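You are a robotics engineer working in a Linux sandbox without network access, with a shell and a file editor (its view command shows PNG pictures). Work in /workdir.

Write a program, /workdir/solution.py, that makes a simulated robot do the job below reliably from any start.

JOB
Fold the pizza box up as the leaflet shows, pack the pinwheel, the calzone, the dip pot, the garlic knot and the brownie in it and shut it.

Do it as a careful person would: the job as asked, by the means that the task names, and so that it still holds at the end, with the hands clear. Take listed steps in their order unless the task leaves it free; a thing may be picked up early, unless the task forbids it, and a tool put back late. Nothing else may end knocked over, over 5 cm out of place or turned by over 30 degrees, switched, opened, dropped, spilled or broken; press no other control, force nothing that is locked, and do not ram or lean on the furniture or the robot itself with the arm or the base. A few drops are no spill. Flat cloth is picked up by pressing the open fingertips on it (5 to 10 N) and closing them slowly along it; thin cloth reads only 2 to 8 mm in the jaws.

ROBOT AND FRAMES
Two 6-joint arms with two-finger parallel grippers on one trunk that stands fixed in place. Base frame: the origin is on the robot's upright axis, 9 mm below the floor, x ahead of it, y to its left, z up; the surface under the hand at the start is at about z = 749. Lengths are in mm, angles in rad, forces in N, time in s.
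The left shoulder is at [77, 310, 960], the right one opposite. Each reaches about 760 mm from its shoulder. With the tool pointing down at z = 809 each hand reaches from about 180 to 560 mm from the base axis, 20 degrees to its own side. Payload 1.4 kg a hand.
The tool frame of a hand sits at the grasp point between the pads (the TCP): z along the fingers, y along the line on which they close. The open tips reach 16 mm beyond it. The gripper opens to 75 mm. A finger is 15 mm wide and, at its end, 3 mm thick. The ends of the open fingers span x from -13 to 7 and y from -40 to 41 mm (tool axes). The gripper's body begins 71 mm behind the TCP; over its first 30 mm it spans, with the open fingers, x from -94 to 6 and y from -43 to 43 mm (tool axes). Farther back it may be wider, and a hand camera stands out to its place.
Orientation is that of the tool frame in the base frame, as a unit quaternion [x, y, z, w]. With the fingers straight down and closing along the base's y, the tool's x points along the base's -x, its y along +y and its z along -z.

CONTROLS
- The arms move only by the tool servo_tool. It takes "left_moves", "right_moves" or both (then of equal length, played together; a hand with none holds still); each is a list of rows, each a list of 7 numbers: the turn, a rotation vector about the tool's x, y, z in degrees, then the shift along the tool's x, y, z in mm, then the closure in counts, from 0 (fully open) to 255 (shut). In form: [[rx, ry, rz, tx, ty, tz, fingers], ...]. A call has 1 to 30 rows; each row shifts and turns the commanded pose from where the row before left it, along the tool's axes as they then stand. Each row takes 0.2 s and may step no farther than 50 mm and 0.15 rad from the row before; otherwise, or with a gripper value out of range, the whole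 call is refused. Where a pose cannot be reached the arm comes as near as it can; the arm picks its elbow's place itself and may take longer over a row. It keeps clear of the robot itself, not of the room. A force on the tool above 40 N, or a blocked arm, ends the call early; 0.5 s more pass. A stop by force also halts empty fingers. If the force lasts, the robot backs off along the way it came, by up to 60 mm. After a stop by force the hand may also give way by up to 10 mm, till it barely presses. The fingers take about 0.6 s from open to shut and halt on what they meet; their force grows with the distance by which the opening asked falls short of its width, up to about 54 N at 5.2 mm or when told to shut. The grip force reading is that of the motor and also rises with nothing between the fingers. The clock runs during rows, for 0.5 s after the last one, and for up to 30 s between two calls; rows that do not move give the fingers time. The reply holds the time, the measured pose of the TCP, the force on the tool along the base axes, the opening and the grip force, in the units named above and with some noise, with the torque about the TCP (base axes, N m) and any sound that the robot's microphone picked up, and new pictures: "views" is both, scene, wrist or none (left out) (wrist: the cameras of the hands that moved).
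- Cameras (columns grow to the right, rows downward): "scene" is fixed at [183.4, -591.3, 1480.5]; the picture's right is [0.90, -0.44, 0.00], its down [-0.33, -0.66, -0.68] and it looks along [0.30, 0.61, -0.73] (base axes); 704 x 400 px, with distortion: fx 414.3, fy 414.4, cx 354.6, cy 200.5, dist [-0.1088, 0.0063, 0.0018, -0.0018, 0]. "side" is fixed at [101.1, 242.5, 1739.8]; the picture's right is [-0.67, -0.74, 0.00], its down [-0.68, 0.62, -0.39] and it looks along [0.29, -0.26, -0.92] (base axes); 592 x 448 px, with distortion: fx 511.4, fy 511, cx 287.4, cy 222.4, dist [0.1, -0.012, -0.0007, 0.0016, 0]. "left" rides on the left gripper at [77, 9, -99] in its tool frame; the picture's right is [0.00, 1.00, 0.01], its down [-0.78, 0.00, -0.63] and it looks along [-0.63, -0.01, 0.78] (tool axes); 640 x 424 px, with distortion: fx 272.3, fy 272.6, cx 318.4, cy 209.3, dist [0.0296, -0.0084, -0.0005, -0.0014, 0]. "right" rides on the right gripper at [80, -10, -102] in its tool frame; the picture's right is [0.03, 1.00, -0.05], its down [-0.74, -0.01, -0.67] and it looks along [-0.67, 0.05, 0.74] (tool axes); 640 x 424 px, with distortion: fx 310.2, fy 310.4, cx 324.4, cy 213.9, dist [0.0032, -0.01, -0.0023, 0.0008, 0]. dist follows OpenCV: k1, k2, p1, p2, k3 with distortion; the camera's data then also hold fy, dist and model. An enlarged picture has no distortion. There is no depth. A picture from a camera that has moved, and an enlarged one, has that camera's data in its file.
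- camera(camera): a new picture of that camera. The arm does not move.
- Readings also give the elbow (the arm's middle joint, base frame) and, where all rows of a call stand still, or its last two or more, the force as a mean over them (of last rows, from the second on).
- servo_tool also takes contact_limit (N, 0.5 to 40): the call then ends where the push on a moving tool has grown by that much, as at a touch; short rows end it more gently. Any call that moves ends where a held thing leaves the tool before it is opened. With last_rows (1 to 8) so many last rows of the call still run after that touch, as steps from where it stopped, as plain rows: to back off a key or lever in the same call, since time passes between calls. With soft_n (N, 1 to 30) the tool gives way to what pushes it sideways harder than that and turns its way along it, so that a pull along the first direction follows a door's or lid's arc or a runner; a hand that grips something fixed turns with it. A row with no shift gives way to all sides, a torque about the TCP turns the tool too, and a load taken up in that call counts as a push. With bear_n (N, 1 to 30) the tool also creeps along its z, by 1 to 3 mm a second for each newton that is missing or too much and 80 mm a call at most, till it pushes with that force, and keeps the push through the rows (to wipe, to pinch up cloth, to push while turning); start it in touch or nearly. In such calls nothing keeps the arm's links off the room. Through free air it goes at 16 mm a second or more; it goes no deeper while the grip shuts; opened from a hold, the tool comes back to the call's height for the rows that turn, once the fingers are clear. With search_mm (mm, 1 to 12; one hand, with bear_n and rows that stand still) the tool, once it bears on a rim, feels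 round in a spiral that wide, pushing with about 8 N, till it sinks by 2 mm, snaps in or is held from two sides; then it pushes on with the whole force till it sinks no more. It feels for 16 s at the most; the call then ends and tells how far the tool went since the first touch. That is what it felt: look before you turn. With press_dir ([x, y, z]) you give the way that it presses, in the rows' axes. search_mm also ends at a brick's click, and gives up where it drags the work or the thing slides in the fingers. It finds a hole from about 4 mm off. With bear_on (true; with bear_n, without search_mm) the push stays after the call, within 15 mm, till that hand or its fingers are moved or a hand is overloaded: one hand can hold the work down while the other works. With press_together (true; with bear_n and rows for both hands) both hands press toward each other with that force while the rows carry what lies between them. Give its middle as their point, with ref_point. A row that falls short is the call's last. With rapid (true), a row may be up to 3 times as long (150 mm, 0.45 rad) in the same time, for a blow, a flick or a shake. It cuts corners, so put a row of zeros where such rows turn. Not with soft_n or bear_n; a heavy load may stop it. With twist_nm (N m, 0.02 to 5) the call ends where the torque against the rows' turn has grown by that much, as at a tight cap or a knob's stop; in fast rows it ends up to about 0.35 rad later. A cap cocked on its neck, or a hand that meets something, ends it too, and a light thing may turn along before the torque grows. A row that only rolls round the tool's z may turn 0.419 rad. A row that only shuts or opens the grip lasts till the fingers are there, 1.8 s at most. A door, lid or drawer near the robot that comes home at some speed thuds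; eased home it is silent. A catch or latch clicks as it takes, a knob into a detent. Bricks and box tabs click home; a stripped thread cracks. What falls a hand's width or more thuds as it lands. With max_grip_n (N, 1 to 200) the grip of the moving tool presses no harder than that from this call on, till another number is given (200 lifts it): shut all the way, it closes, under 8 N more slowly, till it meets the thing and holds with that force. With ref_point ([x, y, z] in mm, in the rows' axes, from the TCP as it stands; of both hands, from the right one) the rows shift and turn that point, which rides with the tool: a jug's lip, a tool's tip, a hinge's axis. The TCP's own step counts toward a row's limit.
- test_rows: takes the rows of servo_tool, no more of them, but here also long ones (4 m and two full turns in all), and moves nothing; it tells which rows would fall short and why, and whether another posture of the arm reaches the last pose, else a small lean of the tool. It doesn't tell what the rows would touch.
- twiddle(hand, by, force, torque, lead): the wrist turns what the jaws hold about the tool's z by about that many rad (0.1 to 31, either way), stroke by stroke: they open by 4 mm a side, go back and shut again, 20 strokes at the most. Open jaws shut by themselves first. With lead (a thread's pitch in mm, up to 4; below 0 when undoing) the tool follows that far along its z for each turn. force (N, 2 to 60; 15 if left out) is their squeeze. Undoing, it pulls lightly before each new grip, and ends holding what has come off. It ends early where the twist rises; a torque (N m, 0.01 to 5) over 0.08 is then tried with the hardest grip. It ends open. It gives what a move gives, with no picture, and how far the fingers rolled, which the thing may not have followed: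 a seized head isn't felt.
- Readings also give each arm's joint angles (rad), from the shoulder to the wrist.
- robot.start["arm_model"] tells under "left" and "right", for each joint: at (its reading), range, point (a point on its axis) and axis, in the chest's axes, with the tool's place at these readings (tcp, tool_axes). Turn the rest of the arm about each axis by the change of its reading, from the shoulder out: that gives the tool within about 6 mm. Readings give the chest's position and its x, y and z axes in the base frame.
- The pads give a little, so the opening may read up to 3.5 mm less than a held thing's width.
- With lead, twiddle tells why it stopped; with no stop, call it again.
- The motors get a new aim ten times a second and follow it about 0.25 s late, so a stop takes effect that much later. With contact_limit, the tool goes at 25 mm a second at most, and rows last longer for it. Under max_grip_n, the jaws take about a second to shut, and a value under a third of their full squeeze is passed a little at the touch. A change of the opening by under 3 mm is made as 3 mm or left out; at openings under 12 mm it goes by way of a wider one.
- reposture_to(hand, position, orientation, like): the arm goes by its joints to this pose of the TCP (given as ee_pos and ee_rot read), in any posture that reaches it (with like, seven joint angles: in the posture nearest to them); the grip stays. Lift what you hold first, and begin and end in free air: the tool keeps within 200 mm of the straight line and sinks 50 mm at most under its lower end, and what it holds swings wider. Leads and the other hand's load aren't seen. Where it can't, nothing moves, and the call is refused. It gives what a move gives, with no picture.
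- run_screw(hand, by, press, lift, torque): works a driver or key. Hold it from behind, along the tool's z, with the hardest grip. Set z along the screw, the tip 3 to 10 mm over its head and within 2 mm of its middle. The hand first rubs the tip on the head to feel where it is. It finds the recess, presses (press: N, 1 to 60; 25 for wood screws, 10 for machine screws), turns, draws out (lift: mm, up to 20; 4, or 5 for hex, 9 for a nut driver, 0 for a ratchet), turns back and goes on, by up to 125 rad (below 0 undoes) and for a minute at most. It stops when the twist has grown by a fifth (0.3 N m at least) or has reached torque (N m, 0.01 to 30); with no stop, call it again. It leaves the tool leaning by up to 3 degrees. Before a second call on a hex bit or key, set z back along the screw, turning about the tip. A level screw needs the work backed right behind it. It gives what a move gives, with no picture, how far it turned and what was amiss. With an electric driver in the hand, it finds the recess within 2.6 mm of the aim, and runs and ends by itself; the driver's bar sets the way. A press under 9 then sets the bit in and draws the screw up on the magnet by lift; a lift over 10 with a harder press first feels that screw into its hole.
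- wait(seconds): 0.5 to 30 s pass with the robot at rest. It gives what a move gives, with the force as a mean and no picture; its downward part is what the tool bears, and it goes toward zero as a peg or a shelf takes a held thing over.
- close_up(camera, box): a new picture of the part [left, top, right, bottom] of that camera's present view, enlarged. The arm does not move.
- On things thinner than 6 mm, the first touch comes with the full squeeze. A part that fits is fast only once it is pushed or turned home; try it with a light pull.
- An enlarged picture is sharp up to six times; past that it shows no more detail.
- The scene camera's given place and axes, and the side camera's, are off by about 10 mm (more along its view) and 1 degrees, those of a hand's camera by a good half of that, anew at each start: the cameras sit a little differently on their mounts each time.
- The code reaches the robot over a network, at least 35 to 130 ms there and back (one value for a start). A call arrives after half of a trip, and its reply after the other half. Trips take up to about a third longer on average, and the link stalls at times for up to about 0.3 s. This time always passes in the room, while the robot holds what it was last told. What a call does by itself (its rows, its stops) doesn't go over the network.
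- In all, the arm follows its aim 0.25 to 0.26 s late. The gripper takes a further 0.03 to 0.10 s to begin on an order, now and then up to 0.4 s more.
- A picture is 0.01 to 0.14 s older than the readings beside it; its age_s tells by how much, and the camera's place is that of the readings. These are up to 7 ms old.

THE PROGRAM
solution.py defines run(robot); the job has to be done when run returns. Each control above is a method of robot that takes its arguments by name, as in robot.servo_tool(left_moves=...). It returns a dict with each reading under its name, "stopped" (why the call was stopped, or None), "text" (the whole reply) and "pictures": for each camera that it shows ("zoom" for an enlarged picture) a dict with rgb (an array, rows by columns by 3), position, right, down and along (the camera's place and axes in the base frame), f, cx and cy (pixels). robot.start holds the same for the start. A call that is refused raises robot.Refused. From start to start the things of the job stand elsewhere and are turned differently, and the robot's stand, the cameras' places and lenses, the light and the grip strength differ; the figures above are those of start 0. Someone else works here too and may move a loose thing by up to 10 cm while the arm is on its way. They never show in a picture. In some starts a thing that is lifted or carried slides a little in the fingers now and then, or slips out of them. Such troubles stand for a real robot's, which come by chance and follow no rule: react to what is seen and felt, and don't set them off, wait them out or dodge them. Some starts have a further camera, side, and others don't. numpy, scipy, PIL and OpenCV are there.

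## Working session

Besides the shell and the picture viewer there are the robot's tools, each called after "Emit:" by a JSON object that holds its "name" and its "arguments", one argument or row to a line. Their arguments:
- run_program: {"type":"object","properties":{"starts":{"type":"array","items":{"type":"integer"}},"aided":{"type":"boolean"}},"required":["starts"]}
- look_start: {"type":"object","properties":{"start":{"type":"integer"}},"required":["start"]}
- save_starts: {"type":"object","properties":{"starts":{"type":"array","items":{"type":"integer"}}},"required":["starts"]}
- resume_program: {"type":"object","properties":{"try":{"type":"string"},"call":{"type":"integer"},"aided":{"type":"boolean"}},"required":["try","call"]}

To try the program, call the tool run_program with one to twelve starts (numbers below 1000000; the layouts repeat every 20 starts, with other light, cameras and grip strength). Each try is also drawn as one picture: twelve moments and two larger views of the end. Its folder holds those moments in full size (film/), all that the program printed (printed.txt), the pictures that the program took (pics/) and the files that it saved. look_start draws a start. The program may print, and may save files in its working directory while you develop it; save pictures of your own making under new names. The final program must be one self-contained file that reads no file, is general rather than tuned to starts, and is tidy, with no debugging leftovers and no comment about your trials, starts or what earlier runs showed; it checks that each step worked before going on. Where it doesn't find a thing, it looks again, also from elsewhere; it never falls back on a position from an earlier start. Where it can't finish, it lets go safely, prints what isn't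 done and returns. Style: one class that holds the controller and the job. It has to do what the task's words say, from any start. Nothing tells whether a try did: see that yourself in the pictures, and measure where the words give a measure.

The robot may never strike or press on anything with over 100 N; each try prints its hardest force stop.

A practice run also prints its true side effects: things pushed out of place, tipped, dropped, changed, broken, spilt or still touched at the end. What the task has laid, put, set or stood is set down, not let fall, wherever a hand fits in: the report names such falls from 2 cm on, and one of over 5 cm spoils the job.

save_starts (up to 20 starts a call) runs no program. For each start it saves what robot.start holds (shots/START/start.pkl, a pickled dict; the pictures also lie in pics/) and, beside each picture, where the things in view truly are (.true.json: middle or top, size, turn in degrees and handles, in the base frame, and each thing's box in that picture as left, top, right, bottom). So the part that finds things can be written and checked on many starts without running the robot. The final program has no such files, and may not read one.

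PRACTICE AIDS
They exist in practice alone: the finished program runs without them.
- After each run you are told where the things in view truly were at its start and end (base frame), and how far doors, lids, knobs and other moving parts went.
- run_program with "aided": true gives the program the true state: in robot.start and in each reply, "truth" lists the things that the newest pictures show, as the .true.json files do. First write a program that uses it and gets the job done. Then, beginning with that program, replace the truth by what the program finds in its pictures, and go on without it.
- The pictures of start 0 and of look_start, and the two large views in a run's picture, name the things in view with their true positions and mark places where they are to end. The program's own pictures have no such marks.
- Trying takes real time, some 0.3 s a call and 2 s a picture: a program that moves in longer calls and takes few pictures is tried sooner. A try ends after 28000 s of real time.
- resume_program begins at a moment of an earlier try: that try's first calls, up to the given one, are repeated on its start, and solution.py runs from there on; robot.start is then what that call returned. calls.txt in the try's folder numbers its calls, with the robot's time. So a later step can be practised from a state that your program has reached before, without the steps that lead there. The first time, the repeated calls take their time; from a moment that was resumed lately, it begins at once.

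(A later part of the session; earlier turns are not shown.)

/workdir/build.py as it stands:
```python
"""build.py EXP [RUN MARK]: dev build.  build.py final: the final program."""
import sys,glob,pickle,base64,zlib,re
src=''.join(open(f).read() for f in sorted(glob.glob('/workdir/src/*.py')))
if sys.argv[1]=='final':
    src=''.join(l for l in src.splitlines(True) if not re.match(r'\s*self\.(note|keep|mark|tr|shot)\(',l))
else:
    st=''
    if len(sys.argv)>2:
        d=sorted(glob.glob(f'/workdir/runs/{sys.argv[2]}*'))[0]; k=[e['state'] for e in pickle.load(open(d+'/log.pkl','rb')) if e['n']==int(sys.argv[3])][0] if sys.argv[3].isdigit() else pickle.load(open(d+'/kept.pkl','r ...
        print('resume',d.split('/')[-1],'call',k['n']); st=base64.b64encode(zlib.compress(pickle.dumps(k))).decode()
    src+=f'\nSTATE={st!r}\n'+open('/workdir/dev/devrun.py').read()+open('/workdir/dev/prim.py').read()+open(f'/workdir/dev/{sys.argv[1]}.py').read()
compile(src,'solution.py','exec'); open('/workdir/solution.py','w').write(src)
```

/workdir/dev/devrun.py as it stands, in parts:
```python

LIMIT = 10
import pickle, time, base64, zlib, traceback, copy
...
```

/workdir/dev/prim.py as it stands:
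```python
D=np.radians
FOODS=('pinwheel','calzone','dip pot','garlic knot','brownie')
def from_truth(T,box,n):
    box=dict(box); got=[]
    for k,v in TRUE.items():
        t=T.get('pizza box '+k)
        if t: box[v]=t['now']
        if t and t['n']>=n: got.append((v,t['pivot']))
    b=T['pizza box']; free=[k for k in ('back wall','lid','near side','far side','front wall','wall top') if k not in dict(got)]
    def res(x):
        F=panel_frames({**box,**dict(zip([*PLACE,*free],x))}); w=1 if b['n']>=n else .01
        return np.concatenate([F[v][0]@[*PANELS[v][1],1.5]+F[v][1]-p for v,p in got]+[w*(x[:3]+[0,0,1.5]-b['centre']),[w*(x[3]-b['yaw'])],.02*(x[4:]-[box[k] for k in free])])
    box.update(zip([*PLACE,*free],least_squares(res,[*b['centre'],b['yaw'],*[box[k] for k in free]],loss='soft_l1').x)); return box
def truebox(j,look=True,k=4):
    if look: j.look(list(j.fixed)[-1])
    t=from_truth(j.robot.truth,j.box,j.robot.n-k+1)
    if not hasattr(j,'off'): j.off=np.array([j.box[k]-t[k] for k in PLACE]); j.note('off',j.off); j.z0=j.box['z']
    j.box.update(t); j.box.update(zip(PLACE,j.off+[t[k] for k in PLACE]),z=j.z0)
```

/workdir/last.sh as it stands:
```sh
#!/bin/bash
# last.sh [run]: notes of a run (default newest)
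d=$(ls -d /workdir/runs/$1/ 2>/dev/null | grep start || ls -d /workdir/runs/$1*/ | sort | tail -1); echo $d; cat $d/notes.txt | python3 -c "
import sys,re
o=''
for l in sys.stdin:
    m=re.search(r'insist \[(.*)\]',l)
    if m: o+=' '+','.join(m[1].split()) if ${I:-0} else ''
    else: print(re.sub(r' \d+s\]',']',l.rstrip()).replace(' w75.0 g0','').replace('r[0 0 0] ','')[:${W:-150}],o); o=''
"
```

Emit:
{"name": "resume_program", "arguments": {
  "try": "059_start12",
  "call": 797,
  "aided": true
}}

```text
start 12: the program ran to its end; ended at 872 s after 95 calls; force stops 1, the hardest at 40 N; side effects: none; picture: runs/061_start12/film.png
truly, at the start (base frame, mm): pizza box middle [275.0, -63.0, 745.0], turned -4.0 degrees; pinwheel middle [514.0, -85.0, 756.0], turned -29.0 degrees; pizza box inside top [276.0, -61.0, 746.0], turned -4.0 degrees; calzone middle [533.0, -18.0, 758.0], turned 150.0 degrees; dip pot middle [464.0, -151.0, 757.0], turned -106.0 degrees; garlic knot middle [445.0, -217.0, 758.0], turned 126.0 degrees; brownie middle [545.0, 72.0, 757.0], turned -62.0 degrees; pizza box back wall middle [285.0, 64.0, 745.0], turned to -0.0 degrees (shut 90.0, open 0.0); pizza box left back ear middle [164.0, 73.0, 745.0], turned to 0.0 degrees (shut 90.0, open 0.0); pizza box lid middle [295.0, 186.0, 745.0], turned to 0.0 degrees (shut 90.0, open 0.0); pizza box wall top middle [263.0, -218.0, 745.0], turned to -0.0 degrees (shut 90.0, open 0.0); pizza box inner wall middle [261.0, -247.0, 745.0], turned to 0.0 degrees (shut 90.0, open 0.0); pizza box front wall middle [266.0, -189.0, 745.0], turned to -0.0 degrees (shut 90.0, open 0.0); pizza box right back ear middle [407.0, 54.0, 745.0], turned to 0.0 degrees (shut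 90.0, open 0.0); pizza box right front ear middle [387.0, -199.0, 745.0], turned to -0.0 degrees (shut 90.0, open 0.0); pizza box left lid wing middle [183.0, 198.0, 745.0], turned to 0.0 degrees (shut 90.0, open 0.0)
truly, at the end (base frame, mm): pizza box middle [386.0, 108.0, 745.0], turned -15.0 degrees; pinwheel middle [514.0, -85.0, 756.0], turned -29.0 degrees; pizza box inside top [387.0, 109.0, 746.0], turned -15.0 degrees; calzone middle [533.0, -18.0, 758.0], turned 150.0 degrees; dip pot middle [464.0, -151.0, 757.0], turned -106.0 degrees; garlic knot middle [445.0, -218.0, 758.0], turned 126.0 degrees; brownie middle [571.0, 88.0, 757.0], turned -61.0 degrees; pizza box wall top middle [360.0, 13.0, 796.0], turned to 79.9 degrees (shut 90.0, open 0.0); pizza box inner wall middle [361.0, 16.0, 772.0], turned to 99.2 degrees (shut 90.0, open 0.0); pizza box front wall middle [360.0, 9.0, 770.0], turned to 89.5 degrees (shut 90.0, open 0.0); pizza box right front ear middle [425.0, -5.0, 770.0], turned to 89.6 degrees (shut 90.0, open 0.0); pizza box left front ear middle [295.0, 30.0, 770.0], turned to 89.6 degrees (shut 90.0, open 0.0); pizza box left lid wing middle [344.0, 381.0, 745.0], turned to 0.6 degrees (shut 90.0, open 0.0); pizza box right side middle [479.0, 82.0, 770.0], turned to 90.0 degrees (shut 90.0, open 0.0); pizza box left back ear middle [346.0, 222.0, 770.0], turned to 86.1 degrees (shut 90.0, open 0.0); pizza box lid middle [451.0, 348.0, 745.0], turned to 0.0 degrees (shut 90.0, open 0.0)
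truly, parts that move: pizza box back wall turns from 90 (shut) to 0 (open) degrees: -0 at the start, -1.6 to 4.4 on the way, -0 at the end; pizza box left back ear turns from 90 (shut) to 0 (open) degrees: 0 at the start, -26.4 to 156.5 on the way, 86.1 at the end; pizza box lid turns from 90 (shut) to 0 (open) degrees: 0 at the start, -0.1 to 0.1 on the way, 0 at the end; pizza box wall top turns from 90 (shut) to 0 (open) degrees: -0 at the start, -0.1 to 97.6 on the way, 79.9 at the end; pizza box inner wall turns from 90 (shut) to 0 (open) degrees: 0 at the start, -0.1 to 121.6 on the way, 99.2 at the end; pizza box front wall turns from 90 (shut) to 0 (open) degrees: -0 at the start, -0.1 to 90.7 on the way, 89.5 at the end; pizza box right back ear turns from 90 (shut) to 0 (open) degrees: 0 at the start, -72.5 to 151.8 on the way, 85.1 at the end; pizza box right front ear turns from 90 (shut) to 0 (open) degrees: -0 at the start, -72.6 to 148.3 on the way, 89.6 at the end
```

```bash
cd /workdir && W=170 ./last.sh 061_start12; cat src/d_calib.py | head -150
```

```text
/workdir/runs/061_start12/
[803]   fits [[1937, 56], [2256, 61]] 
[803] seen [-2.9  1.1  0.1] WRONG nfe=116(86)  WRONG wt=61(53) | ns=88 fs=90 nfe=86 ffe=87 nbe=86 front=52 wt=53 iw=65 X=380 Y=109 YAW=-16 
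[803]   unclear [near front ear] 
[809]   fits [[4866, 64], [4752, 63]] 
[809] seen [-2.9  1.1  0.1] WRONG nfe=98(86)  WRONG wt=62(53) | 
[809]   unclear [near front ear] 
[815]   fits [[7468, 64], [7316, 63]] 
[815] seen [-3.2  1.5 -0. ] WRONG nfe=100(86)  WRONG wt=62(53) | 
[815] MARK front up 
[815] margins [44.4, 8.42] 
[820]   confirm 2182 4059 2182 
[822] L [-97 32 28] e[0 2 0] r[0 0 1] w56.2 g0 | fbe=85 
[824] L w2.0 g56 | ns=90 nfe=88 
[826] L [-95 31 28] e[2 1 0] w2.0 g57 | 
[828] R [-2 -132 46] e[-2 0 -1] w40.2 g0 | 
[846] R [-3 -93 10] e[-3 -1 -5] r[0 0 -1] w40.2 g1 | nfe=90 ffe=90 front=88 wt=66 iw=90 
[854] R [-1 -95 8] e[-1 1 -1] r[1 0 1] w34.3 g1 | wt=68 iw=94 
[856] R w8.6 g57 | front=90 wt=69 iw=111 
[858] R [2 -95 8] e[2 3 -1] r[2 0 1] w9.0 g57 | wt=73 iw=107 X=382 Y=111 
[860] R [8 -90 14] e[8 8 5] r[4 1 3] w9.4 g57 | wt=75 iw=105 bw=2 X=386 Y=116 YAW=-13 TILT=2 
[862] R [13 -85 23] e[13 13 14] r[6 2 4] w9.8 g57 | bw=4 X=389 Y=118 YAW=-11 TILT=4 
[872] R [-8 -94 8] e[-8 2 -1] w34.3 g0 | iw=104 bw=1 X=380 Y=115 YAW=-16 TILT=1 
[874] R w8.6 g57 | wt=76 
[876] R [-4 -90 7] e[-4 8 -2] r[2 1 2] w8.6 g56 | wt=79 iw=102 X=383 Y=117 
[878] !! ['heard: click, click'] 
[878] R [1 -86 12] e[1 12 3] r[4 1 3] w9.4 g57 | wt=81 iw=100 bw=2 X=386 Y=120 YAW=-13 
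[882] R [1 -92 88] e[1 6 -1] r[1 0 1] w40.2 g0 | bw=1 X=383 YAW=-15 
[884] L [-90 32 32] e[7 2 4] r[1 -1 1] w2.0 g57 | X=386 Y=108 TILT=3 
[886] L [-89 29 104] e[8 -1 1] r[0 -1 0] w40.2 g0 | TILT=0 
[892]   fits [[2425, 62], [2155, 61], [1950, 53]] 
[892] seen [-3.1  1.  -0. ] WRONG nfe=98(90)  WRONG ffe=78(90)  WRONG wt=109(80)  WRONG iw=61(99) | 
[892] real 180.4 cpu 33.0 

    # ------------------------------------------------------------------ pictures

    @staticmethod
    def as_view(name, picture):
        axes = np.stack([picture["right"], picture["down"], picture["along"]], 1)
        return {"name": name, "rgb": np.asarray(picture["rgb"]), "axes": turned(turn_of(axes)),
                "position": np.array(picture["position"], float), "f": picture["f"],
                "fy": picture.get("fy", picture["f"]), "cx": picture["cx"], "cy": picture["cy"],
                "dist": np.array(picture.get("dist", np.zeros(5)), float)}

    def camera_pose(self, hand, tip, axes, errors):
        lens, aim = self.mount[hand]
        return tip + axes @ (lens + errors["lens"]), axes @ turned(errors["aim"]) @ aim

    def look(self, name, points=None):
        """A new picture, enlarged round points if given, with the camera's place as well as it is known."""
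        if name in SIDE:
            position, axes = self.camera_pose(name, *self.pose(name), self.errors[name])
        else:
            position, axes = self.fixed[name]["position"], self.fixed[name]["axes"]
        if points is None:
            picture = self.robot.camera(camera=name)["pictures"][name]
        else:
            pixels, size = project(self.fixed[name], points)[0], np.array(self.fixed[name]["rgb"].shape[1::-1])
            frame = np.r_[np.clip(pixels.min(0) - 18, 0, size - 40), np.clip(pixels.max(0) + 18, 40, size)]
            picture = self.robot.close_up(camera=name, box=[int(v) for v in frame])["pictures"]["zoom"]
        arms = np.concatenate([arm_balls(hand, *self.pose(hand), self.width(hand)) + [0, 0, 0, 1 if hand == name else 6]
                               for hand in SIDE])
        view = {**self.as_view(name, picture), "position": position, "axes": axes, "arms": arms}
        return {**view, "free": self.unhidden(view)}

    # ------------------------------------------------------------------ calibration on the flat blank

    def find_blank(self, views, table):
        """Set the box's pose to where the outline of the flat blank fits the views best."""
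        cell = 4.0
        xs, ys = np.arange(-150, 950, cell), np.arange(-800, 900, cell)
        grid = np.stack([*np.meshgrid(xs, ys, indexing="ij"), np.full((len(xs), len(ys)), table)], -1)
        best = (-np.inf, None)
        for view in views:
            pixels, inside = project(view, grid)
            plan = np.log(sample(view["rgb"].min(2).astype(np.float32), pixels) + 40)
            plan = cv2.GaussianBlur(plan, (0, 0), 1.2)
            slope = np.stack(np.gradient(plan), -1)
            slope = np.float32(slope / (np.linalg.norm(slope, axis=-1, keepdims=True) + 0.02) * inside[..., None])
            for yaw in np.arange(-60, 60.1, 1.5):
                r = rz(yaw)[:2, :2]
                cells = np.round(EDGE_POINTS[:, :2] @ r.T / cell).astype(int)
                low = cells.min(0)
                pattern = np.zeros((*(cells.max(0) - low + 1), 2), np.float32)
                np.add.at(pattern, tuple((cells - low).T), -EDGE_NORMALS[:, :2] @ r.T)
                _, score, _, (j, i) = cv2.minMaxLoc(cv2.matchTemplate(slope, pattern, cv2.TM_CCORR))
                if score > best[0]:
                    best = (score, {"x": xs[i - low[0]], "y": ys[j - low[1]], "z": table - CARD, "yaw": yaw})
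        self.box.update(best[1])
        return best[0] / len(EDGE_POINTS)

    def fit_camera(self, view, doubt):
        """The camera's pose in the box frame from the flat blank's outline; doubt is in degrees."""
        turn = self.along(np.eye(3))
        first = turn.T @ (view["position"] - self.at(0, 0, 0))
        hidden = behind_balls(view["position"], folded(self.box), view["arms"]) & (view["name"] in self.fixed)
        view = {**view, "position": first, "axes": turn.T @ view["axes"]}
        light = view["rgb"].min(2).astype(np.float32)
        pixels, inside = project(view, EDGE_POINTS - 12 * EDGE_NORMALS)
        if inside.sum() < 60:
            return None
        white = np.percentile(sample(light, pixels[inside]), 75)
        dark = cv2.morphologyEx(np.uint8(view["rgb"].max(2) < 0.3 * white), cv2.MORPH_OPEN, np.ones((9, 9)))
        free = 1 - cv2.dilate(dark, np.ones((9, 9)))
        soft = cv2.GaussianBlur(np.clip(light / white, 0.5, 0.9), (0, 0), 2.5)
        scale = 0.015 * np.linalg.norm(EDGE_POINTS - first, axis=1, keepdims=True)
        pairs = np.stack([EDGE_POINTS - scale * EDGE_NORMALS, EDGE_POINTS + scale * EDGE_NORMALS])[:, ::3]

        def contrast(axes):
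            pixels, inside = project({**view, "axes": axes}, pairs)
            values = sample(soft, pixels)
            return np.sum(np.clip(values[0] - values[1], -0.15, 0.15) * inside.all(0) * sample(free, pixels[1], 0))

        steps = np.radians(np.linspace(-doubt, doubt, int(doubt / 1.2) * 2 + 1))
        view["axes"] = max((view["axes"] @ turned([a, b, c]) for a in steps for b in steps
                            for c in 0.7 * steps[::2]), key=contrast)
        light = cv2.GaussianBlur(light, (0, 0), 0.7)

        def shifted(x):
            return {**view, "position": view["position"] + x[:3], "axes": view["axes"] @ turned(x[3:] / 200)}

        for reach in (14, 10, 7, 4, 3, 2, 2)[0 if doubt > 4 else 2:]:
            pixels, inside = project(view, EDGE_POINTS)
            along = unit(project(view, EDGE_POINTS + 0.5 * np.cross(UP, EDGE_NORMALS))[0] - pixels)
            normals = along[:, ::-1] * [-1, 1]
            offsets, strength = self.strongest_edge(light, pixels, normals, reach)
            found = pixels + normals * offsets[:, None]
            inside &= (sample(free, found, 0) > 0) & ~hidden
            use = inside & (strength > 0.03 * white)
            if use.sum() < 60:
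                return None

            def misfit(x):
                miss = np.sum((project(shifted(x), EDGE_POINTS[use])[0] - found[use]) * normals[use], 1)
                return np.r_[miss, (view["position"] + x[:3] - first) / 30]

            fit = least_squares(misfit, np.zeros(6), loss="cauchy", f_scale=reach / 5)
            view = shifted(fit.x)
        share = np.sum(np.abs(fit.fun[:-3]) < 0.8) / inside.sum()
        if share < 0.6:
            return None
        spread = np.linalg.inv(fit.jac.T @ fit.jac / 0.6 ** 2 + 1e-4 * np.eye(6)) + 0.3 ** 2 * np.eye(6)
        return {**view, "weight": np.linalg.inv(np.linalg.cholesky(spread)), "white": white, "share": share}

    @staticmethod
    def strongest_edge(image, pixels, normals, reach):
        """How far along each normal the image darkens most steeply, and by how much."""
        steps = np.arange(-reach - 1, reach + 1.01, 0.5)
        profiles = sample(image, pixels[:, None] + normals[:, None] * steps[:, None], 3)
        drops = profiles[:, :-2] - profiles[:, 2:]
        best, rows = drops[:, 1:-1].argmax(1) + 1, np.arange(len(pixels))
        before, peak, after = drops[rows, best - 1], drops[rows, best], drops[rows, best + 1]
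        fine = np.clip(0.25 * (before - after) / np.minimum(before - 2 * peak + after, -1e-6), -0.5, 0.5)
        return steps[best + 1] + fine, peak * (peak >= np.maximum(before, after))

    def find_fingertips(self, hand, view):
        """The pixels of those open fingertips that show against a bright ground."""
        lens, aim = self.mount[hand]
        guesses, _ = project({**view, "position": lens, "axes": aim}, TIP_CORNERS - TIP)
        roots, _ = project({**view, "position": lens, "axes": aim}, [[0, -47, -45], [0, 47, -45]])
        light = cv2.resize(view["rgb"].max(2).astype(np.float32), None, fx=3, fy=3, interpolation=cv2.INTER_CUBIC)
        tips = []
        for index, (guess, root) in enumerate(zip(np.int32(guesses * 3), np.int32(roots * 3))):
            left, top = guess[0] - 180, max(guess[1] - 180, 0)
            window = light[top:root[1], left:left + 360]
            black = np.percentile(window, 4)
            _, labels, stats, _ = cv2.connectedComponentsWithStats(np.uint8(window < 0.55 * black + 0.45 * view["white"]))
            if len(stats) < 2:
                continue
            ys, xs = np.nonzero(labels == 1 + stats[1:, 4].argmax())
            if ys.min() > 10 and np.ptp(xs[ys < ys.min() + 45]) < 75:
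                tips.append((index, (np.array([left + xs[ys < ys.min() + 5].mean() + 0.5, top + ys.min()])) / 3 - 0.5))
        return tips

    def calibration_poses(self, hand, view, count):
        """Varied poses above the blank from which the hand's camera sees much of its outline."""
        random, options = np.random.default_rng(0), []
        for _ in range(3000):
            tip = self.at(*random.uniform([-140, -200, 60], [140, 300, 150]))
            axes = facing(*random.uniform([0, -35], [360, 10])) @ rx(random.uniform(-35, 35))
            q = self.motor_angles(hand, tip, axes)
            lens, aim = self.camera_pose(hand, tip, axes, self.errors[hand])
            if slack(q) < 0.1 or q[2] < 0.7 or min(lens[0], (tip + axes @ [-95, 0, -90])[0], tip[0] - 30) < 210:
```

```bash
cd /workdir && sed -i 's/^LIMIT = 10/LIMIT = 16/' dev/devrun.py && python3 build.py x7
```

```text
(no output)
```

Emit:
{"name": "run_program", "arguments": {
  "starts": [0,1,2,3,4,5,6,7,8,9,14,18],
  "aided": true
}}

```text
start 0: the program ran to its end; ended at 1272 s after 1136 calls; force stops 0; side effects: none; picture: runs/062_start0/film.png
truly, at the start (base frame, mm): pizza box middle [368.0, -115.0, 750.0], turned 14.0 degrees; pinwheel middle [584.0, 22.0, 762.0], turned -78.0 degrees; pizza box inside top [367.0, -113.0, 752.0], turned 14.0 degrees; calzone middle [562.0, 102.0, 765.0], turned -93.0 degrees; dip pot middle [540.0, 186.0, 763.0], turned 161.0 degrees; garlic knot middle [577.0, -154.0, 764.0], turned -28.0 degrees; brownie middle [578.0, -53.0, 764.0], turned 168.0 degrees; pizza box left side middle [249.0, -145.0, 750.0], turned to 0.0 degrees (shut 90.0, open 0.0); pizza box back wall middle [336.0, 9.0, 750.0], turned to -0.0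 degrees (shut 90.0, open 0.0); pizza box left back ear middle [218.0, -22.0, 750.0], turned to 0.0 degrees (shut 90.0, open 0.0); pizza box front wall middle [400.0, -238.0, 750.0], turned to -0.0 degrees (shut 90.0, open 0.0); pizza box left front ear middle [281.0, -269.0, 750.0], turned to -0.0 degrees (shut 90.0, open 0.0); pizza box wall top middle [407.0, -266.0, 750.0], turned to -0.0 degrees (shut 90.0, open 0.0); pizza box right side middle [486.0, -84.0, 750.0], turned to 0.0 degrees (shut 90.0, open 0.0); pizza box inner wall middle [414.0, -293.0, 750.0], turned to 0.0 degrees (shut 90.0, open 0.0); pizza box right back ear middle [454.0, 39.0, 750.0], turned to 0.0 degrees (shut 90.0, open 0.0)
truly, at the end (base frame, mm): pizza box middle [385.0, -139.0, 750.0], turned 8.0 degrees; pinwheel middle [584.0, 22.0, 762.0], turned -78.0 degrees; pizza box inside top [385.0, -137.0, 752.0], turned 8.0 degrees; calzone middle [562.0, 102.0, 765.0], turned -93.0 degrees; dip pot middle [540.0, 186.0, 763.0], turned 161.0 degrees; garlic knot middle [577.0, -154.0, 764.0], turned -28.0 degrees; brownie middle [578.0, -53.0, 764.0], turned 168.0 degrees; pizza box lid flap middle [336.0, 193.0, 861.0], turned to 1.3 degrees (shut 90.0, open 0.0); pizza box left front ear middle [333.0, -246.0, 776.0], turned to 89.6 degrees (shut 90.0, open 0.0)
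truly, parts that move: pizza box left side turns from 90 (shut) to 0 (open) degrees: 0 at the start, 0 to 149.5 on the way, 89.6 at the end; pizza box back wall turns from 90 (shut) to 0 (open) degrees: -0 at the start, -1.8 to 2.3 on the way, -0 at the end; pizza box left back ear turns from 90 (shut) to 0 (open) degrees: 0 at the start, -39.6 to 147.4 on the way, 79.8 at the end; pizza box front wall turns from 90 (shut) to 0 (open) degrees: -0 at the start, -0 to 90.6 on the way, 89.5 at the end; pizza box left front ear turns from 90 (shut) to 0 (open) degrees: -0 at the start, -39.7 to 146.4 on the way, 89.6 at the end; pizza box wall top turns from 90 (shut) to 0 (open) degrees: -0 at the start, -0 to 98.5 on the way, 82 at the end; pizza box right side turns from 90 (shut) to 0 (open) degrees: 0 at the start, 0 to 159.2 on the way, 90.2 at the end; pizza box inner wall turns from 90 (shut) to 0 (open) degrees: 0 at the start, 0 to 108.9 on the way, 97.1 at the end
Could not fold the lid: the back wall does not stay folded
Could not fold the lid: the back wall does not stay folded
Not done: fold the lid, pack the food, shut the box

start 1: the program ran to its end; ended at 1464 s after 1282 calls; force stops 1, the hardest at 40 N; side effects: none; picture: runs/062_start1/film.png
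truly, at the start (base frame, mm): pizza box middle [339.0, -169.0, 741.0], turned 5.0 degrees; pinwheel middle [559.0, -52.0, 753.0], turned 37.0 degrees; pizza box inside top [338.0, -168.0, 742.0], turned 5.0 degrees; calzone middle [573.0, 32.0, 755.0], turned -120.0 degrees; dip pot middle [563.0, 113.0, 754.0], turned 114.0 degrees; garlic knot middle [559.0, -190.0, 754.0], turned 51.0 degrees; brownie middle [584.0, -114.0, 753.0], turned -158.0 degrees; pizza box front wall middle [349.0, -296.0, 741.0], turned to -0.0 degrees (shut 90.0, open 0.0); pizza box wall top middle [351.0, -325.0, 741.0], turned to -0.0 degrees (shut 90.0, open 0.0); pizza box left side middle [217.0, -179.0, 741.0], turned to 0.0 degrees (shut 90.0, open 0.0); pizza box left front ear middle [227.0, -306.0, 741.0], turned to -0.0 degrees (shut 90.0, open 0.0); pizza box inner wall middle [354.0, -353.0, 741.0], turned to 0.0 degrees (shut 90.0, open 0.0); pizza box right side middle [460.0, -159.0, 741.0], turned to 0.0 degrees (shut 90.0, open 0.0); pizza box right front ear middle [471.0, -286.0, 741.0], turned to -0.0 degrees (shut 90.0, open 0.0); pizza box back wall middle [328.0, -42.0, 741.0], turned to -0.0 degrees (shut 90.0, open 0.0); pizza box left back ear middle [207.0, -53.0, 741.0], turned to 0.0 degrees (shut 90.0, open 0.0)
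truly, at the end (base frame, mm): pizza box middle [398.0, -167.0, 741.0], turned 7.0 degrees; pinwheel middle [559.0, -52.0, 753.0], turned 37.0 degrees; pizza box inside top [398.0, -166.0, 743.0], turned 7.0 degrees; calzone middle [573.0, 32.0, 755.0], turned -120.0 degrees; dip pot middle [563.0, 113.0, 754.0], turned 114.0 degrees; garlic knot middle [559.0, -190.0, 754.0], turned 51.0 degrees; brownie middle [584.0, -114.0, 753.0], turned -158.0 degrees; pizza box lid flap middle [353.0, 178.0, 828.0], turned to 1.3 degrees (shut 90.0, open 0.0); pizza box left front ear middle [344.0, -274.0, 767.0], turned to 89.6 degrees (shut 90.0, open 0.0)
truly, parts that move: pizza box front wall turns from 90 (shut) to 0 (open) degrees: -0 at the start, -0.3 to 90.9 on the way, 89.5 at the end; pizza box wall top turns from 90 (shut) to 0 (open) degrees: -0 at the start, -0.1 to 98.5 on the way, 81.6 at the end; pizza box left side turns from 90 (shut) to 0 (open) degrees: 0 at the start, 0 to 150.9 on the way, 89.2 at the end; pizza box left front ear turns from 90 (shut) to 0 (open) degrees: -0 at the start, -44.2 to 161.5 on the way, 89.6 at the end; pizza box inner wall turns from 90 (shut) to 0 (open) degrees: 0 at the start, -0.1 to 111.7 on the way, 97.5 at the end; pizza box right side turns from 90 (shut) to 0 (open) degrees: 0 at the start, 0 to 145.4 on the way, 90 at the end; pizza box right front ear turns from 90 (shut) to 0 (open) degrees: -0 at the start, -25.4 to 146.1 on the way, 89.6 at the end; pizza box back wall turns from 90 (shut) to 0 (open) degrees: -0 at the start, -1.9 to 1.6 on the way, -1.9 at the end
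Could not fold the lid: the back wall does not stay folded
Could not fold the lid: the back wall does not stay folded
Not done: fold the lid, pack the food, shut the box

start 2: the program ran to its end; ended at 1406 s after 1286 calls; force stops 0; side effects: none; picture: runs/062_start2/film.png
truly, at the start (base frame, mm): pizza box middle [340.0, 48.0, 750.0], turned 16.0 degrees; pinwheel middle [560.0, 58.0, 761.0], turned -17.0 degrees; pizza box inside top [340.0, 49.0, 751.0], turned 16.0 degrees; calzone middle [542.0, 135.0, 764.0], turned -107.0 degrees; dip pot middle [534.0, 264.0, 763.0], turned 129.0 degrees; garlic knot middle [565.0, -23.0, 765.0], turned 177.0 degrees; brownie middle [568.0, -94.0, 763.0], turned 126.0 degrees; pizza box left front ear middle [257.0, -108.0, 750.0], turned to -0.0 degrees (shut 90.0, open 0.0); pizza box left side middle [223.0, 15.0, 750.0], turned to 0.0 degrees (shut 90.0, open 0.0); pizza box front wall middle [374.0, -75.0, 750.0], turned to -0.0 degrees (shut 90.0, open 0.0); pizza box wall top middle [382.0, -103.0, 750.0], turned to -0.0 degrees (shut 90.0, open 0.0); pizza box back wall middle [306.0, 170.0, 750.0], turned to -0.0 degrees (shut 90.0, open 0.0); pizza box inner wall middle [390.0, -130.0, 750.0], turned to 0.0 degrees (shut 90.0, open 0.0); pizza box left back ear middle [189.0, 137.0, 750.0], turned to 0.0 degrees (shut 90.0, open 0.0); pizza box lid middle [273.0, 288.0, 750.0], turned to 0.0 degrees (shut 90.0, open 0.0); pizza box right back ear middle [424.0, 203.0, 750.0], turned to 0.0 degrees (shut 90.0, open 0.0)
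truly, at the end (base frame, mm): pizza box middle [408.0, -157.0, 750.0], turned 8.0 degrees; pinwheel middle [560.0, 58.0, 761.0], turned -17.0 degrees; pizza box inside top [408.0, -156.0, 751.0], turned 8.0 degrees; calzone middle [542.0, 135.0, 764.0], turned -107.0 degrees; dip pot middle [534.0, 264.0, 763.0], turned 129.0 degrees; garlic knot middle [565.0, -23.0, 765.0], turned 177.0 degrees; brownie middle [568.0, -94.0, 763.0], turned 126.0 degrees; pizza box left front ear middle [355.0, -264.0, 776.0], turned to 89.6 degrees (shut 90.0, open 0.0); pizza box wall top middle [422.0, -255.0, 801.0], turned to 82.4 degrees (shut 90.0, open 0.0); pizza box lid flap middle [362.0, 182.0, 850.0], turned to 1.3 degrees (shut 90.0, open 0.0); pizza box front wall middle [422.0, -258.0, 775.0], turned to 89.5 degrees (shut 90.0, open 0.0); pizza box inner wall middle [421.0, -251.0, 777.0], turned to 96.7 degrees (shut 90.0, open 0.0); pizza box left side middle [312.0, -170.0, 775.0], turned to 88.9 degrees (shut 90.0, open 0.0); pizza box right front ear middle [489.0, -245.0, 775.0], turned to 89.6 degrees (shut 90.0, open 0.0)
truly, parts that move: pizza box left front ear turns from 90 (shut) to 0 (open) degrees: -0 at the start, -60.8 to 152.1 on the way, 89.6 at the end; pizza box left side turns from 90 (shut) to 0 (open) degrees: 0 at the start, 0 to 155.3 on the way, 88.9 at the end; pizza box front wall turns from 90 (shut) to 0 (open) degrees: -0 at the start, -0.1 to 90.6 on the way, 89.5 at the end; pizza box wall top turns from 90 (shut) to 0 (open) degrees: -0 at the start, -0.1 to 98.3 on the way, 82.4 at the end; pizza box back wall turns from 90 (shut) to 0 (open) degrees: -0 at the start, -1.2 to 3.7 on the way, 2.2 at the end; pizza box inner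 wall turns from 90 (shut) to 0 (open) degrees: 0 at the start, -0.1 to 110 on the way, 96.7 at the end; pizza box left back ear turns from 90 (shut) to 0 (open) degrees: 0 at the start, -60.8 to 149.4 on the way, 80.5 at the end; pizza box lid turns from 90 (shut) to 0 (open) degrees: 0 at the start, -2.4 to 55.7 on the way, 25.3 at the end
Could not fold the lid: the back wall does not stay folded
Could not fold the lid: the back wall does not stay folded
Not done: fold the lid, pack the food, shut the box

start 3: the program ran to its end; ended at 1557 s after 1378 calls; force stops 1, the hardest at 40 N; side effects: none; picture: runs/062_start3/film.png
truly, at the start (base frame, mm): pizza box middle [312.0, -59.0, 732.0], turned 7.0 degrees; pinwheel middle [555.0, -39.0, 744.0], turned 19.0 degrees; pizza box inside top [312.0, -58.0, 734.0], turned 7.0 degrees; calzone middle [555.0, 29.0, 746.0], turned 27.0 degrees; dip pot middle [585.0, 98.0, 745.0], turned -81.0 degrees; garlic knot middle [532.0, -184.0, 747.0], turned 153.0 degrees; brownie middle [556.0, -121.0, 745.0], turned 123.0 degrees; pizza box wall top middle [333.0, -214.0, 732.0], turned to -0.0 degrees (shut 90.0, open 0.0); pizza box inner wall middle [336.0, -242.0, 732.0], turned to 0.0 degrees (shut 90.0, open 0.0); pizza box front wall middle [329.0, -186.0, 732.0], turned to -0.0 degrees (shut 90.0, open 0.0); pizza box left front ear middle [208.0, -202.0, 732.0], turned to -0.0 degrees (shut 90.0, open 0.0); pizza box right front ear middle [450.0, -170.0, 732.0], turned to -0.0 degrees (shut 90.0, open 0.0); pizza box lid flap middle [265.0, 304.0, 732.0], turned to 0.0 degrees (shut 90.0, open 0.0); pizza box left side middle [191.0, -75.0, 732.0], turned to 0.0 degrees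 (shut 90.0, open 0.0); pizza box right side middle [434.0, -44.0, 732.0], turned to 0.0 degrees (shut 90.0, open 0.0); pizza box right lid wing middle [391.0, 206.0, 732.0], turned to 0.0 degrees (shut 90.0, open 0.0)
truly, at the end (base frame, mm): pizza box middle [348.0, -192.0, 732.0], turned 3.0 degrees; pinwheel middle [556.0, -39.0, 744.0], turned 20.0 degrees; pizza box inside top [348.0, -190.0, 734.0], turned 3.0 degrees; calzone middle [556.0, 30.0, 746.0], turned 28.0 degrees; dip pot middle [585.0, 99.0, 745.0], turned -81.0 degrees; garlic knot middle [535.0, -183.0, 747.0], turned 154.0 degrees; brownie middle [558.0, -121.0, 745.0], turned 123.0 degrees; pizza box left front ear middle [286.0, -293.0, 758.0], turned to 89.6 degrees (shut 90.0, open 0.0); pizza box wall top middle [354.0, -290.0, 784.0], turned to 83.1 degrees (shut 90.0, open 0.0); pizza box front wall middle [354.0, -293.0, 758.0], turned to 89.5 degrees (shut 90.0, open 0.0); pizza box inner wall middle [353.0, -286.0, 759.0], turned to 96.0 degrees (shut 90.0, open 0.0); pizza box right front ear middle [421.0, -286.0, 758.0], turned to 89.6 degrees (shut 90.0, open 0.0); pizza box left side middle [252.0, -197.0, 758.0], turned to 88.9 degrees (shut 90.0, open 0.0); pizza box lid flap middle [331.0, 149.0, 835.0], turned to 1.3 degrees (shut 90.0, open 0.0)
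truly, parts that move: pizza box wall top turns from 90 (shut) to 0 (open) degrees: -0 at the start, -0 to 98.2 on the way, 83.1 at the end; pizza box inner wall turns from 90 (shut) to 0 (open) degrees: 0 at the start, 0 to 104.7 on the way, 96 at the end; pizza box front wall turns from 90 (shut) to 0 (open) degrees: -0 at the start, -0.2 to 90.6 on the way, 89.5 at the end; pizza box left front ear turns from 90 (shut) to 0 (open) degrees: -0 at the start, -22.4 to 153.5 on the way, 89.6 at the end; pizza box right front ear turns from 90 (shut) to 0 (open) degrees: -0 at the start, -22 to 147.5 on the way, 89.6 at the end; pizza box lid flap turns from 90 (shut) to 0 (open) degrees: 0 at the start, 0 to 2.2 on the way, 1.3 at the end; pizza box left side turns from 90 (shut) to 0 (open) degrees: 0 at the start, 0 to 144.3 on the way, 88.9 at the end; pizza box right side turns from 90 (shut) to 0 (open) degrees: 0 at the start, 0 to 144.1 on the way, 89.8 at the end
Could not fold the lid: the back wall does not stay folded
Could not fold the lid: the back wall does not stay folded
Not done: fold the lid, pack the food, shut the box

start 4: the program ran to its end; ended at 1238 s after 1125 calls; force stops 0; side effects: none; picture: runs/062_start4/film.png
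truly, at the start (base frame, mm): pizza box middle [344.0, -75.0, 744.0], turned 3.0 degrees; pinwheel middle [575.0, 39.0, 755.0], turned 5.0 degrees; pizza box inside top [344.0, -73.0, 745.0], turned 3.0 degrees; calzone middle [559.0, -47.0, 757.0], turned -98.0 degrees; dip pot middle [587.0, -142.0, 757.0], turned -87.0 degrees; garlic knot middle [561.0, -227.0, 758.0], turned -171.0 degrees; brownie middle [565.0, -312.0, 758.0], turned -118.0 degrees; pizza box wall top middle [352.0, -230.0, 744.0], turned to -0.0 degrees (shut 90.0, open 0.0); pizza box inner wall middle [354.0, -259.0, 744.0], turned to 0.0 degrees (shut 90.0, open 0.0); pizza box front wall middle [351.0, -202.0, 744.0], turned to -0.0 degrees (shut 90.0, open 0.0); pizza box left front ear middle [229.0, -208.0, 744.0], turned to -0.0 degrees (shut 90.0, open 0.0); pizza box lid flap middle [325.0, 292.0, 744.0], turned to 0.0 degrees (shut 90.0, open 0.0); pizza box right front ear middle [473.0, -196.0, 744.0], turned to -0.0 degrees (shut 90.0, open 0.0); pizza box left side middle [222.0, -81.0, 744.0], turned to 0.0 degrees (shut 90.0, open 0.0); pizza box right side middle [466.0, -68.0, 744.0], turned to 0.0 degrees (shut 90.0, open 0.0); pizza box right lid wing middle [443.0, 184.0, 744.0], turned to 0.0 degrees (shut 90.0, open 0.0)
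truly, at the end (base frame, mm): pizza box middle [398.0, -149.0, 744.0], turned 1.0 degrees; pinwheel middle [575.0, 39.0, 755.0], turned 5.0 degrees; pizza box inside top [398.0, -147.0, 745.0], turned 1.0 degrees; calzone middle [559.0, -47.0, 757.0], turned -98.0 degrees; dip pot middle [587.0, -142.0, 757.0], turned -87.0 degrees; garlic knot middle [578.0, -253.0, 758.0], turned -172.0 degrees; brownie middle [565.0, -312.0, 758.0], turned -118.0 degrees; pizza box left front ear middle [333.0, -248.0, 770.0], turned to 89.6 degrees (shut 90.0, open 0.0); pizza box wall top middle [400.0, -247.0, 795.0], turned to 81.3 degrees (shut 90.0, open 0.0); pizza box front wall middle [400.0, -251.0, 770.0], turned to 89.5 degrees (shut 90.0, open 0.0); pizza box lid flap middle [392.0, 191.0, 848.0], turned to 1.3 degrees (shut 90.0, open 0.0); pizza box inner wall middle [400.0, -244.0, 771.0], turned to 97.8 degrees (shut 90.0, open 0.0); pizza box right front ear middle [467.0, -246.0, 770.0], turned to 89.6 degrees (shut 90.0, open 0.0); pizza box left side middle [302.0, -151.0, 770.0], turned to 89.6 degrees (shut 90.0, open 0.0)
truly, parts that move: pizza box wall top turns from 90 (shut) to 0 (open) degrees: -0 at the start, -0.2 to 98.4 on the way, 81.3 at the end; pizza box inner wall turns from 90 (shut) to 0 (open) degrees: 0 at the start, -0.1 to 111.3 on the way, 97.8 at the end; pizza box front wall turns from 90 (shut) to 0 (open) degrees: -0 at the start, -0 to 90.6 on the way, 89.5 at the end; pizza box left front ear turns from 90 (shut) to 0 (open) degrees: -0 at the start, -50.7 to 154.5 on the way, 89.6 at the end; pizza box lid flap turns from 90 (shut) to 0 (open) degrees: 0 at the start, 0 to 2.2 on the way, 1.3 at the end; pizza box right front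 ear turns from 90 (shut) to 0 (open) degrees: -0 at the start, -21.5 to 149 on the way, 89.6 at the end; pizza box left side turns from 90 (shut) to 0 (open) degrees: 0 at the start, 0 to 152.5 on the way, 89.6 at the end; pizza box right side turns from 90 (shut) to 0 (open) degrees: 0 at the start, 0 to 144 on the way, 89.8 at the end
Could not fold the lid: the back wall does not stay folded
Could not fold the lid: the back wall does not stay folded
Not done: fold the lid, pack the food, shut the box

start 5: the program ran to its end; ended at 1482 s after 1376 calls; force stops 0; side effects: none; picture: runs/062_start5/film.png
truly, at the start (base frame, mm): pizza box middle [319.0, -13.0, 743.0], turned 2.0 degrees; pinwheel middle [537.0, 182.0, 755.0], turned -94.0 degrees; pizza box inside top [319.0, -11.0, 745.0], turned 2.0 degrees; calzone middle [544.0, 102.0, 758.0], turned 160.0 degrees; dip pot middle [545.0, -138.0, 756.0], turned 140.0 degrees; garlic knot middle [526.0, -40.0, 759.0], turned 19.0 degrees; brownie middle [557.0, 39.0, 758.0], turned 166.0 degrees; pizza box front wall middle [324.0, -140.0, 743.0], turned to -0.0 degrees (shut 90.0, open 0.0); pizza box back wall middle [314.0, 114.0, 743.0], turned to -0.0 degrees (shut 90.0, open 0.0); pizza box wall top middle [326.0, -169.0, 743.0], turned to -0.0 degrees (shut 90.0, open 0.0); pizza box inner wall middle [327.0, -197.0, 743.0], turned to 0.0 degrees (shut 90.0, open 0.0); pizza box lid middle [309.0, 236.0, 743.0], turned to 0.0 degrees (shut 90.0, open 0.0); pizza box left front ear middle [203.0, -145.0, 743.0], turned to -0.0 degrees (shut 90.0, open 0.0); pizza box left back ear middle [192.0, 109.0, 743.0], turned to 0.0 degrees (shut 90.0, open 0.0); pizza box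 right back ear middle [436.0, 119.0, 743.0], turned to 0.0 degrees (shut 90.0, open 0.0); pizza box right front ear middle [446.0, -135.0, 743.0], turned to -0.0 degrees (shut 90.0, open 0.0)
truly, at the end (base frame, mm): pizza box middle [361.0, -124.0, 743.0], turned 11.0 degrees; pinwheel middle [406.0, -60.0, 755.0], turned -110.0 degrees; pizza box inside top [360.0, -123.0, 745.0], turned 11.0 degrees; calzone middle [308.0, -81.0, 757.0], turned 50.0 degrees; dip pot middle [317.0, -185.0, 755.0], turned -79.0 degrees; garlic knot middle [419.0, -169.0, 758.0], turned 165.0 degrees; brownie middle [364.0, -129.0, 757.0], turned -154.0 degrees; pizza box left front ear middle [313.0, -234.0, 769.0], turned to 89.6 degrees (shut 90.0, open 0.0); pizza box wall top middle [380.0, -221.0, 795.0], turned to 82.5 degrees (shut 90.0, open 0.0); pizza box front wall middle [380.0, -224.0, 769.0], turned to 89.5 degrees (shut 90.0, open 0.0); pizza box inner wall middle [379.0, -217.0, 770.0], turned to 96.6 degrees (shut 90.0, open 0.0); pizza box lid flap middle [378.0, -213.0, 767.0], turned to 87.7 degrees (shut 90.0, open 0.0); dinner fork middle [406.0, -753.0, 714.0], turned 5.0 degrees; pizza box left side middle [266.0, -143.0, 769.0], turned to 89.9 degrees (shut 90.0, open 0.0); pizza box right front ear middle [446.0, -208.0, 769.0], turned to 89.6 degrees (shut 90.0, open 0.0); pizza box left lid wing middle [269.0, -139.0, 771.0], turned to 88.9 degrees (shut 90.0, open 0.0)
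truly, parts that move: pizza box front wall turns from 90 (shut) to 0 (open) degrees: -0 at the start, -0.1 to 90.6 on the way, 89.5 at the end; pizza box back wall turns from 90 (shut) to 0 (open) degrees: -0 at the start, -1.2 to 90.5 on the way, 89.5 at the end; pizza box wall top turns from 90 (shut) to 0 (open) degrees: -0 at the start, -0 to 98 on the way, 82.5 at the end; pizza box inner wall turns from 90 (shut) to 0 (open) degrees: 0 at the start, 0 to 105 on the way, 96.6 at the end; pizza box lid turns from 90 (shut) to 0 (open) degrees: 0 at the start, -2.5 to 92.5 on the way, 92.5 at the end; pizza box left front ear turns from 90 (shut) to 0 (open) degrees: -0 at the start, -23.4 to 154.6 on the way, 89.6 at the end; pizza box left back ear turns from 90 (shut) to 0 (open) degrees: 0 at the start, -23.4 to 150.7 on the way, 89.6 at the end; pizza box right back ear turns from 90 (shut) to 0 (open) degrees: 0 at the start, -23.9 to 151.5 on the way, 89.6 at the end
The box is folded, packed and shut.

start 6: the program ran to its end; ended at 1379 s after 1173 calls; force stops 1, the hardest at 40 N; side effects: none; picture: runs/062_start6/film.png
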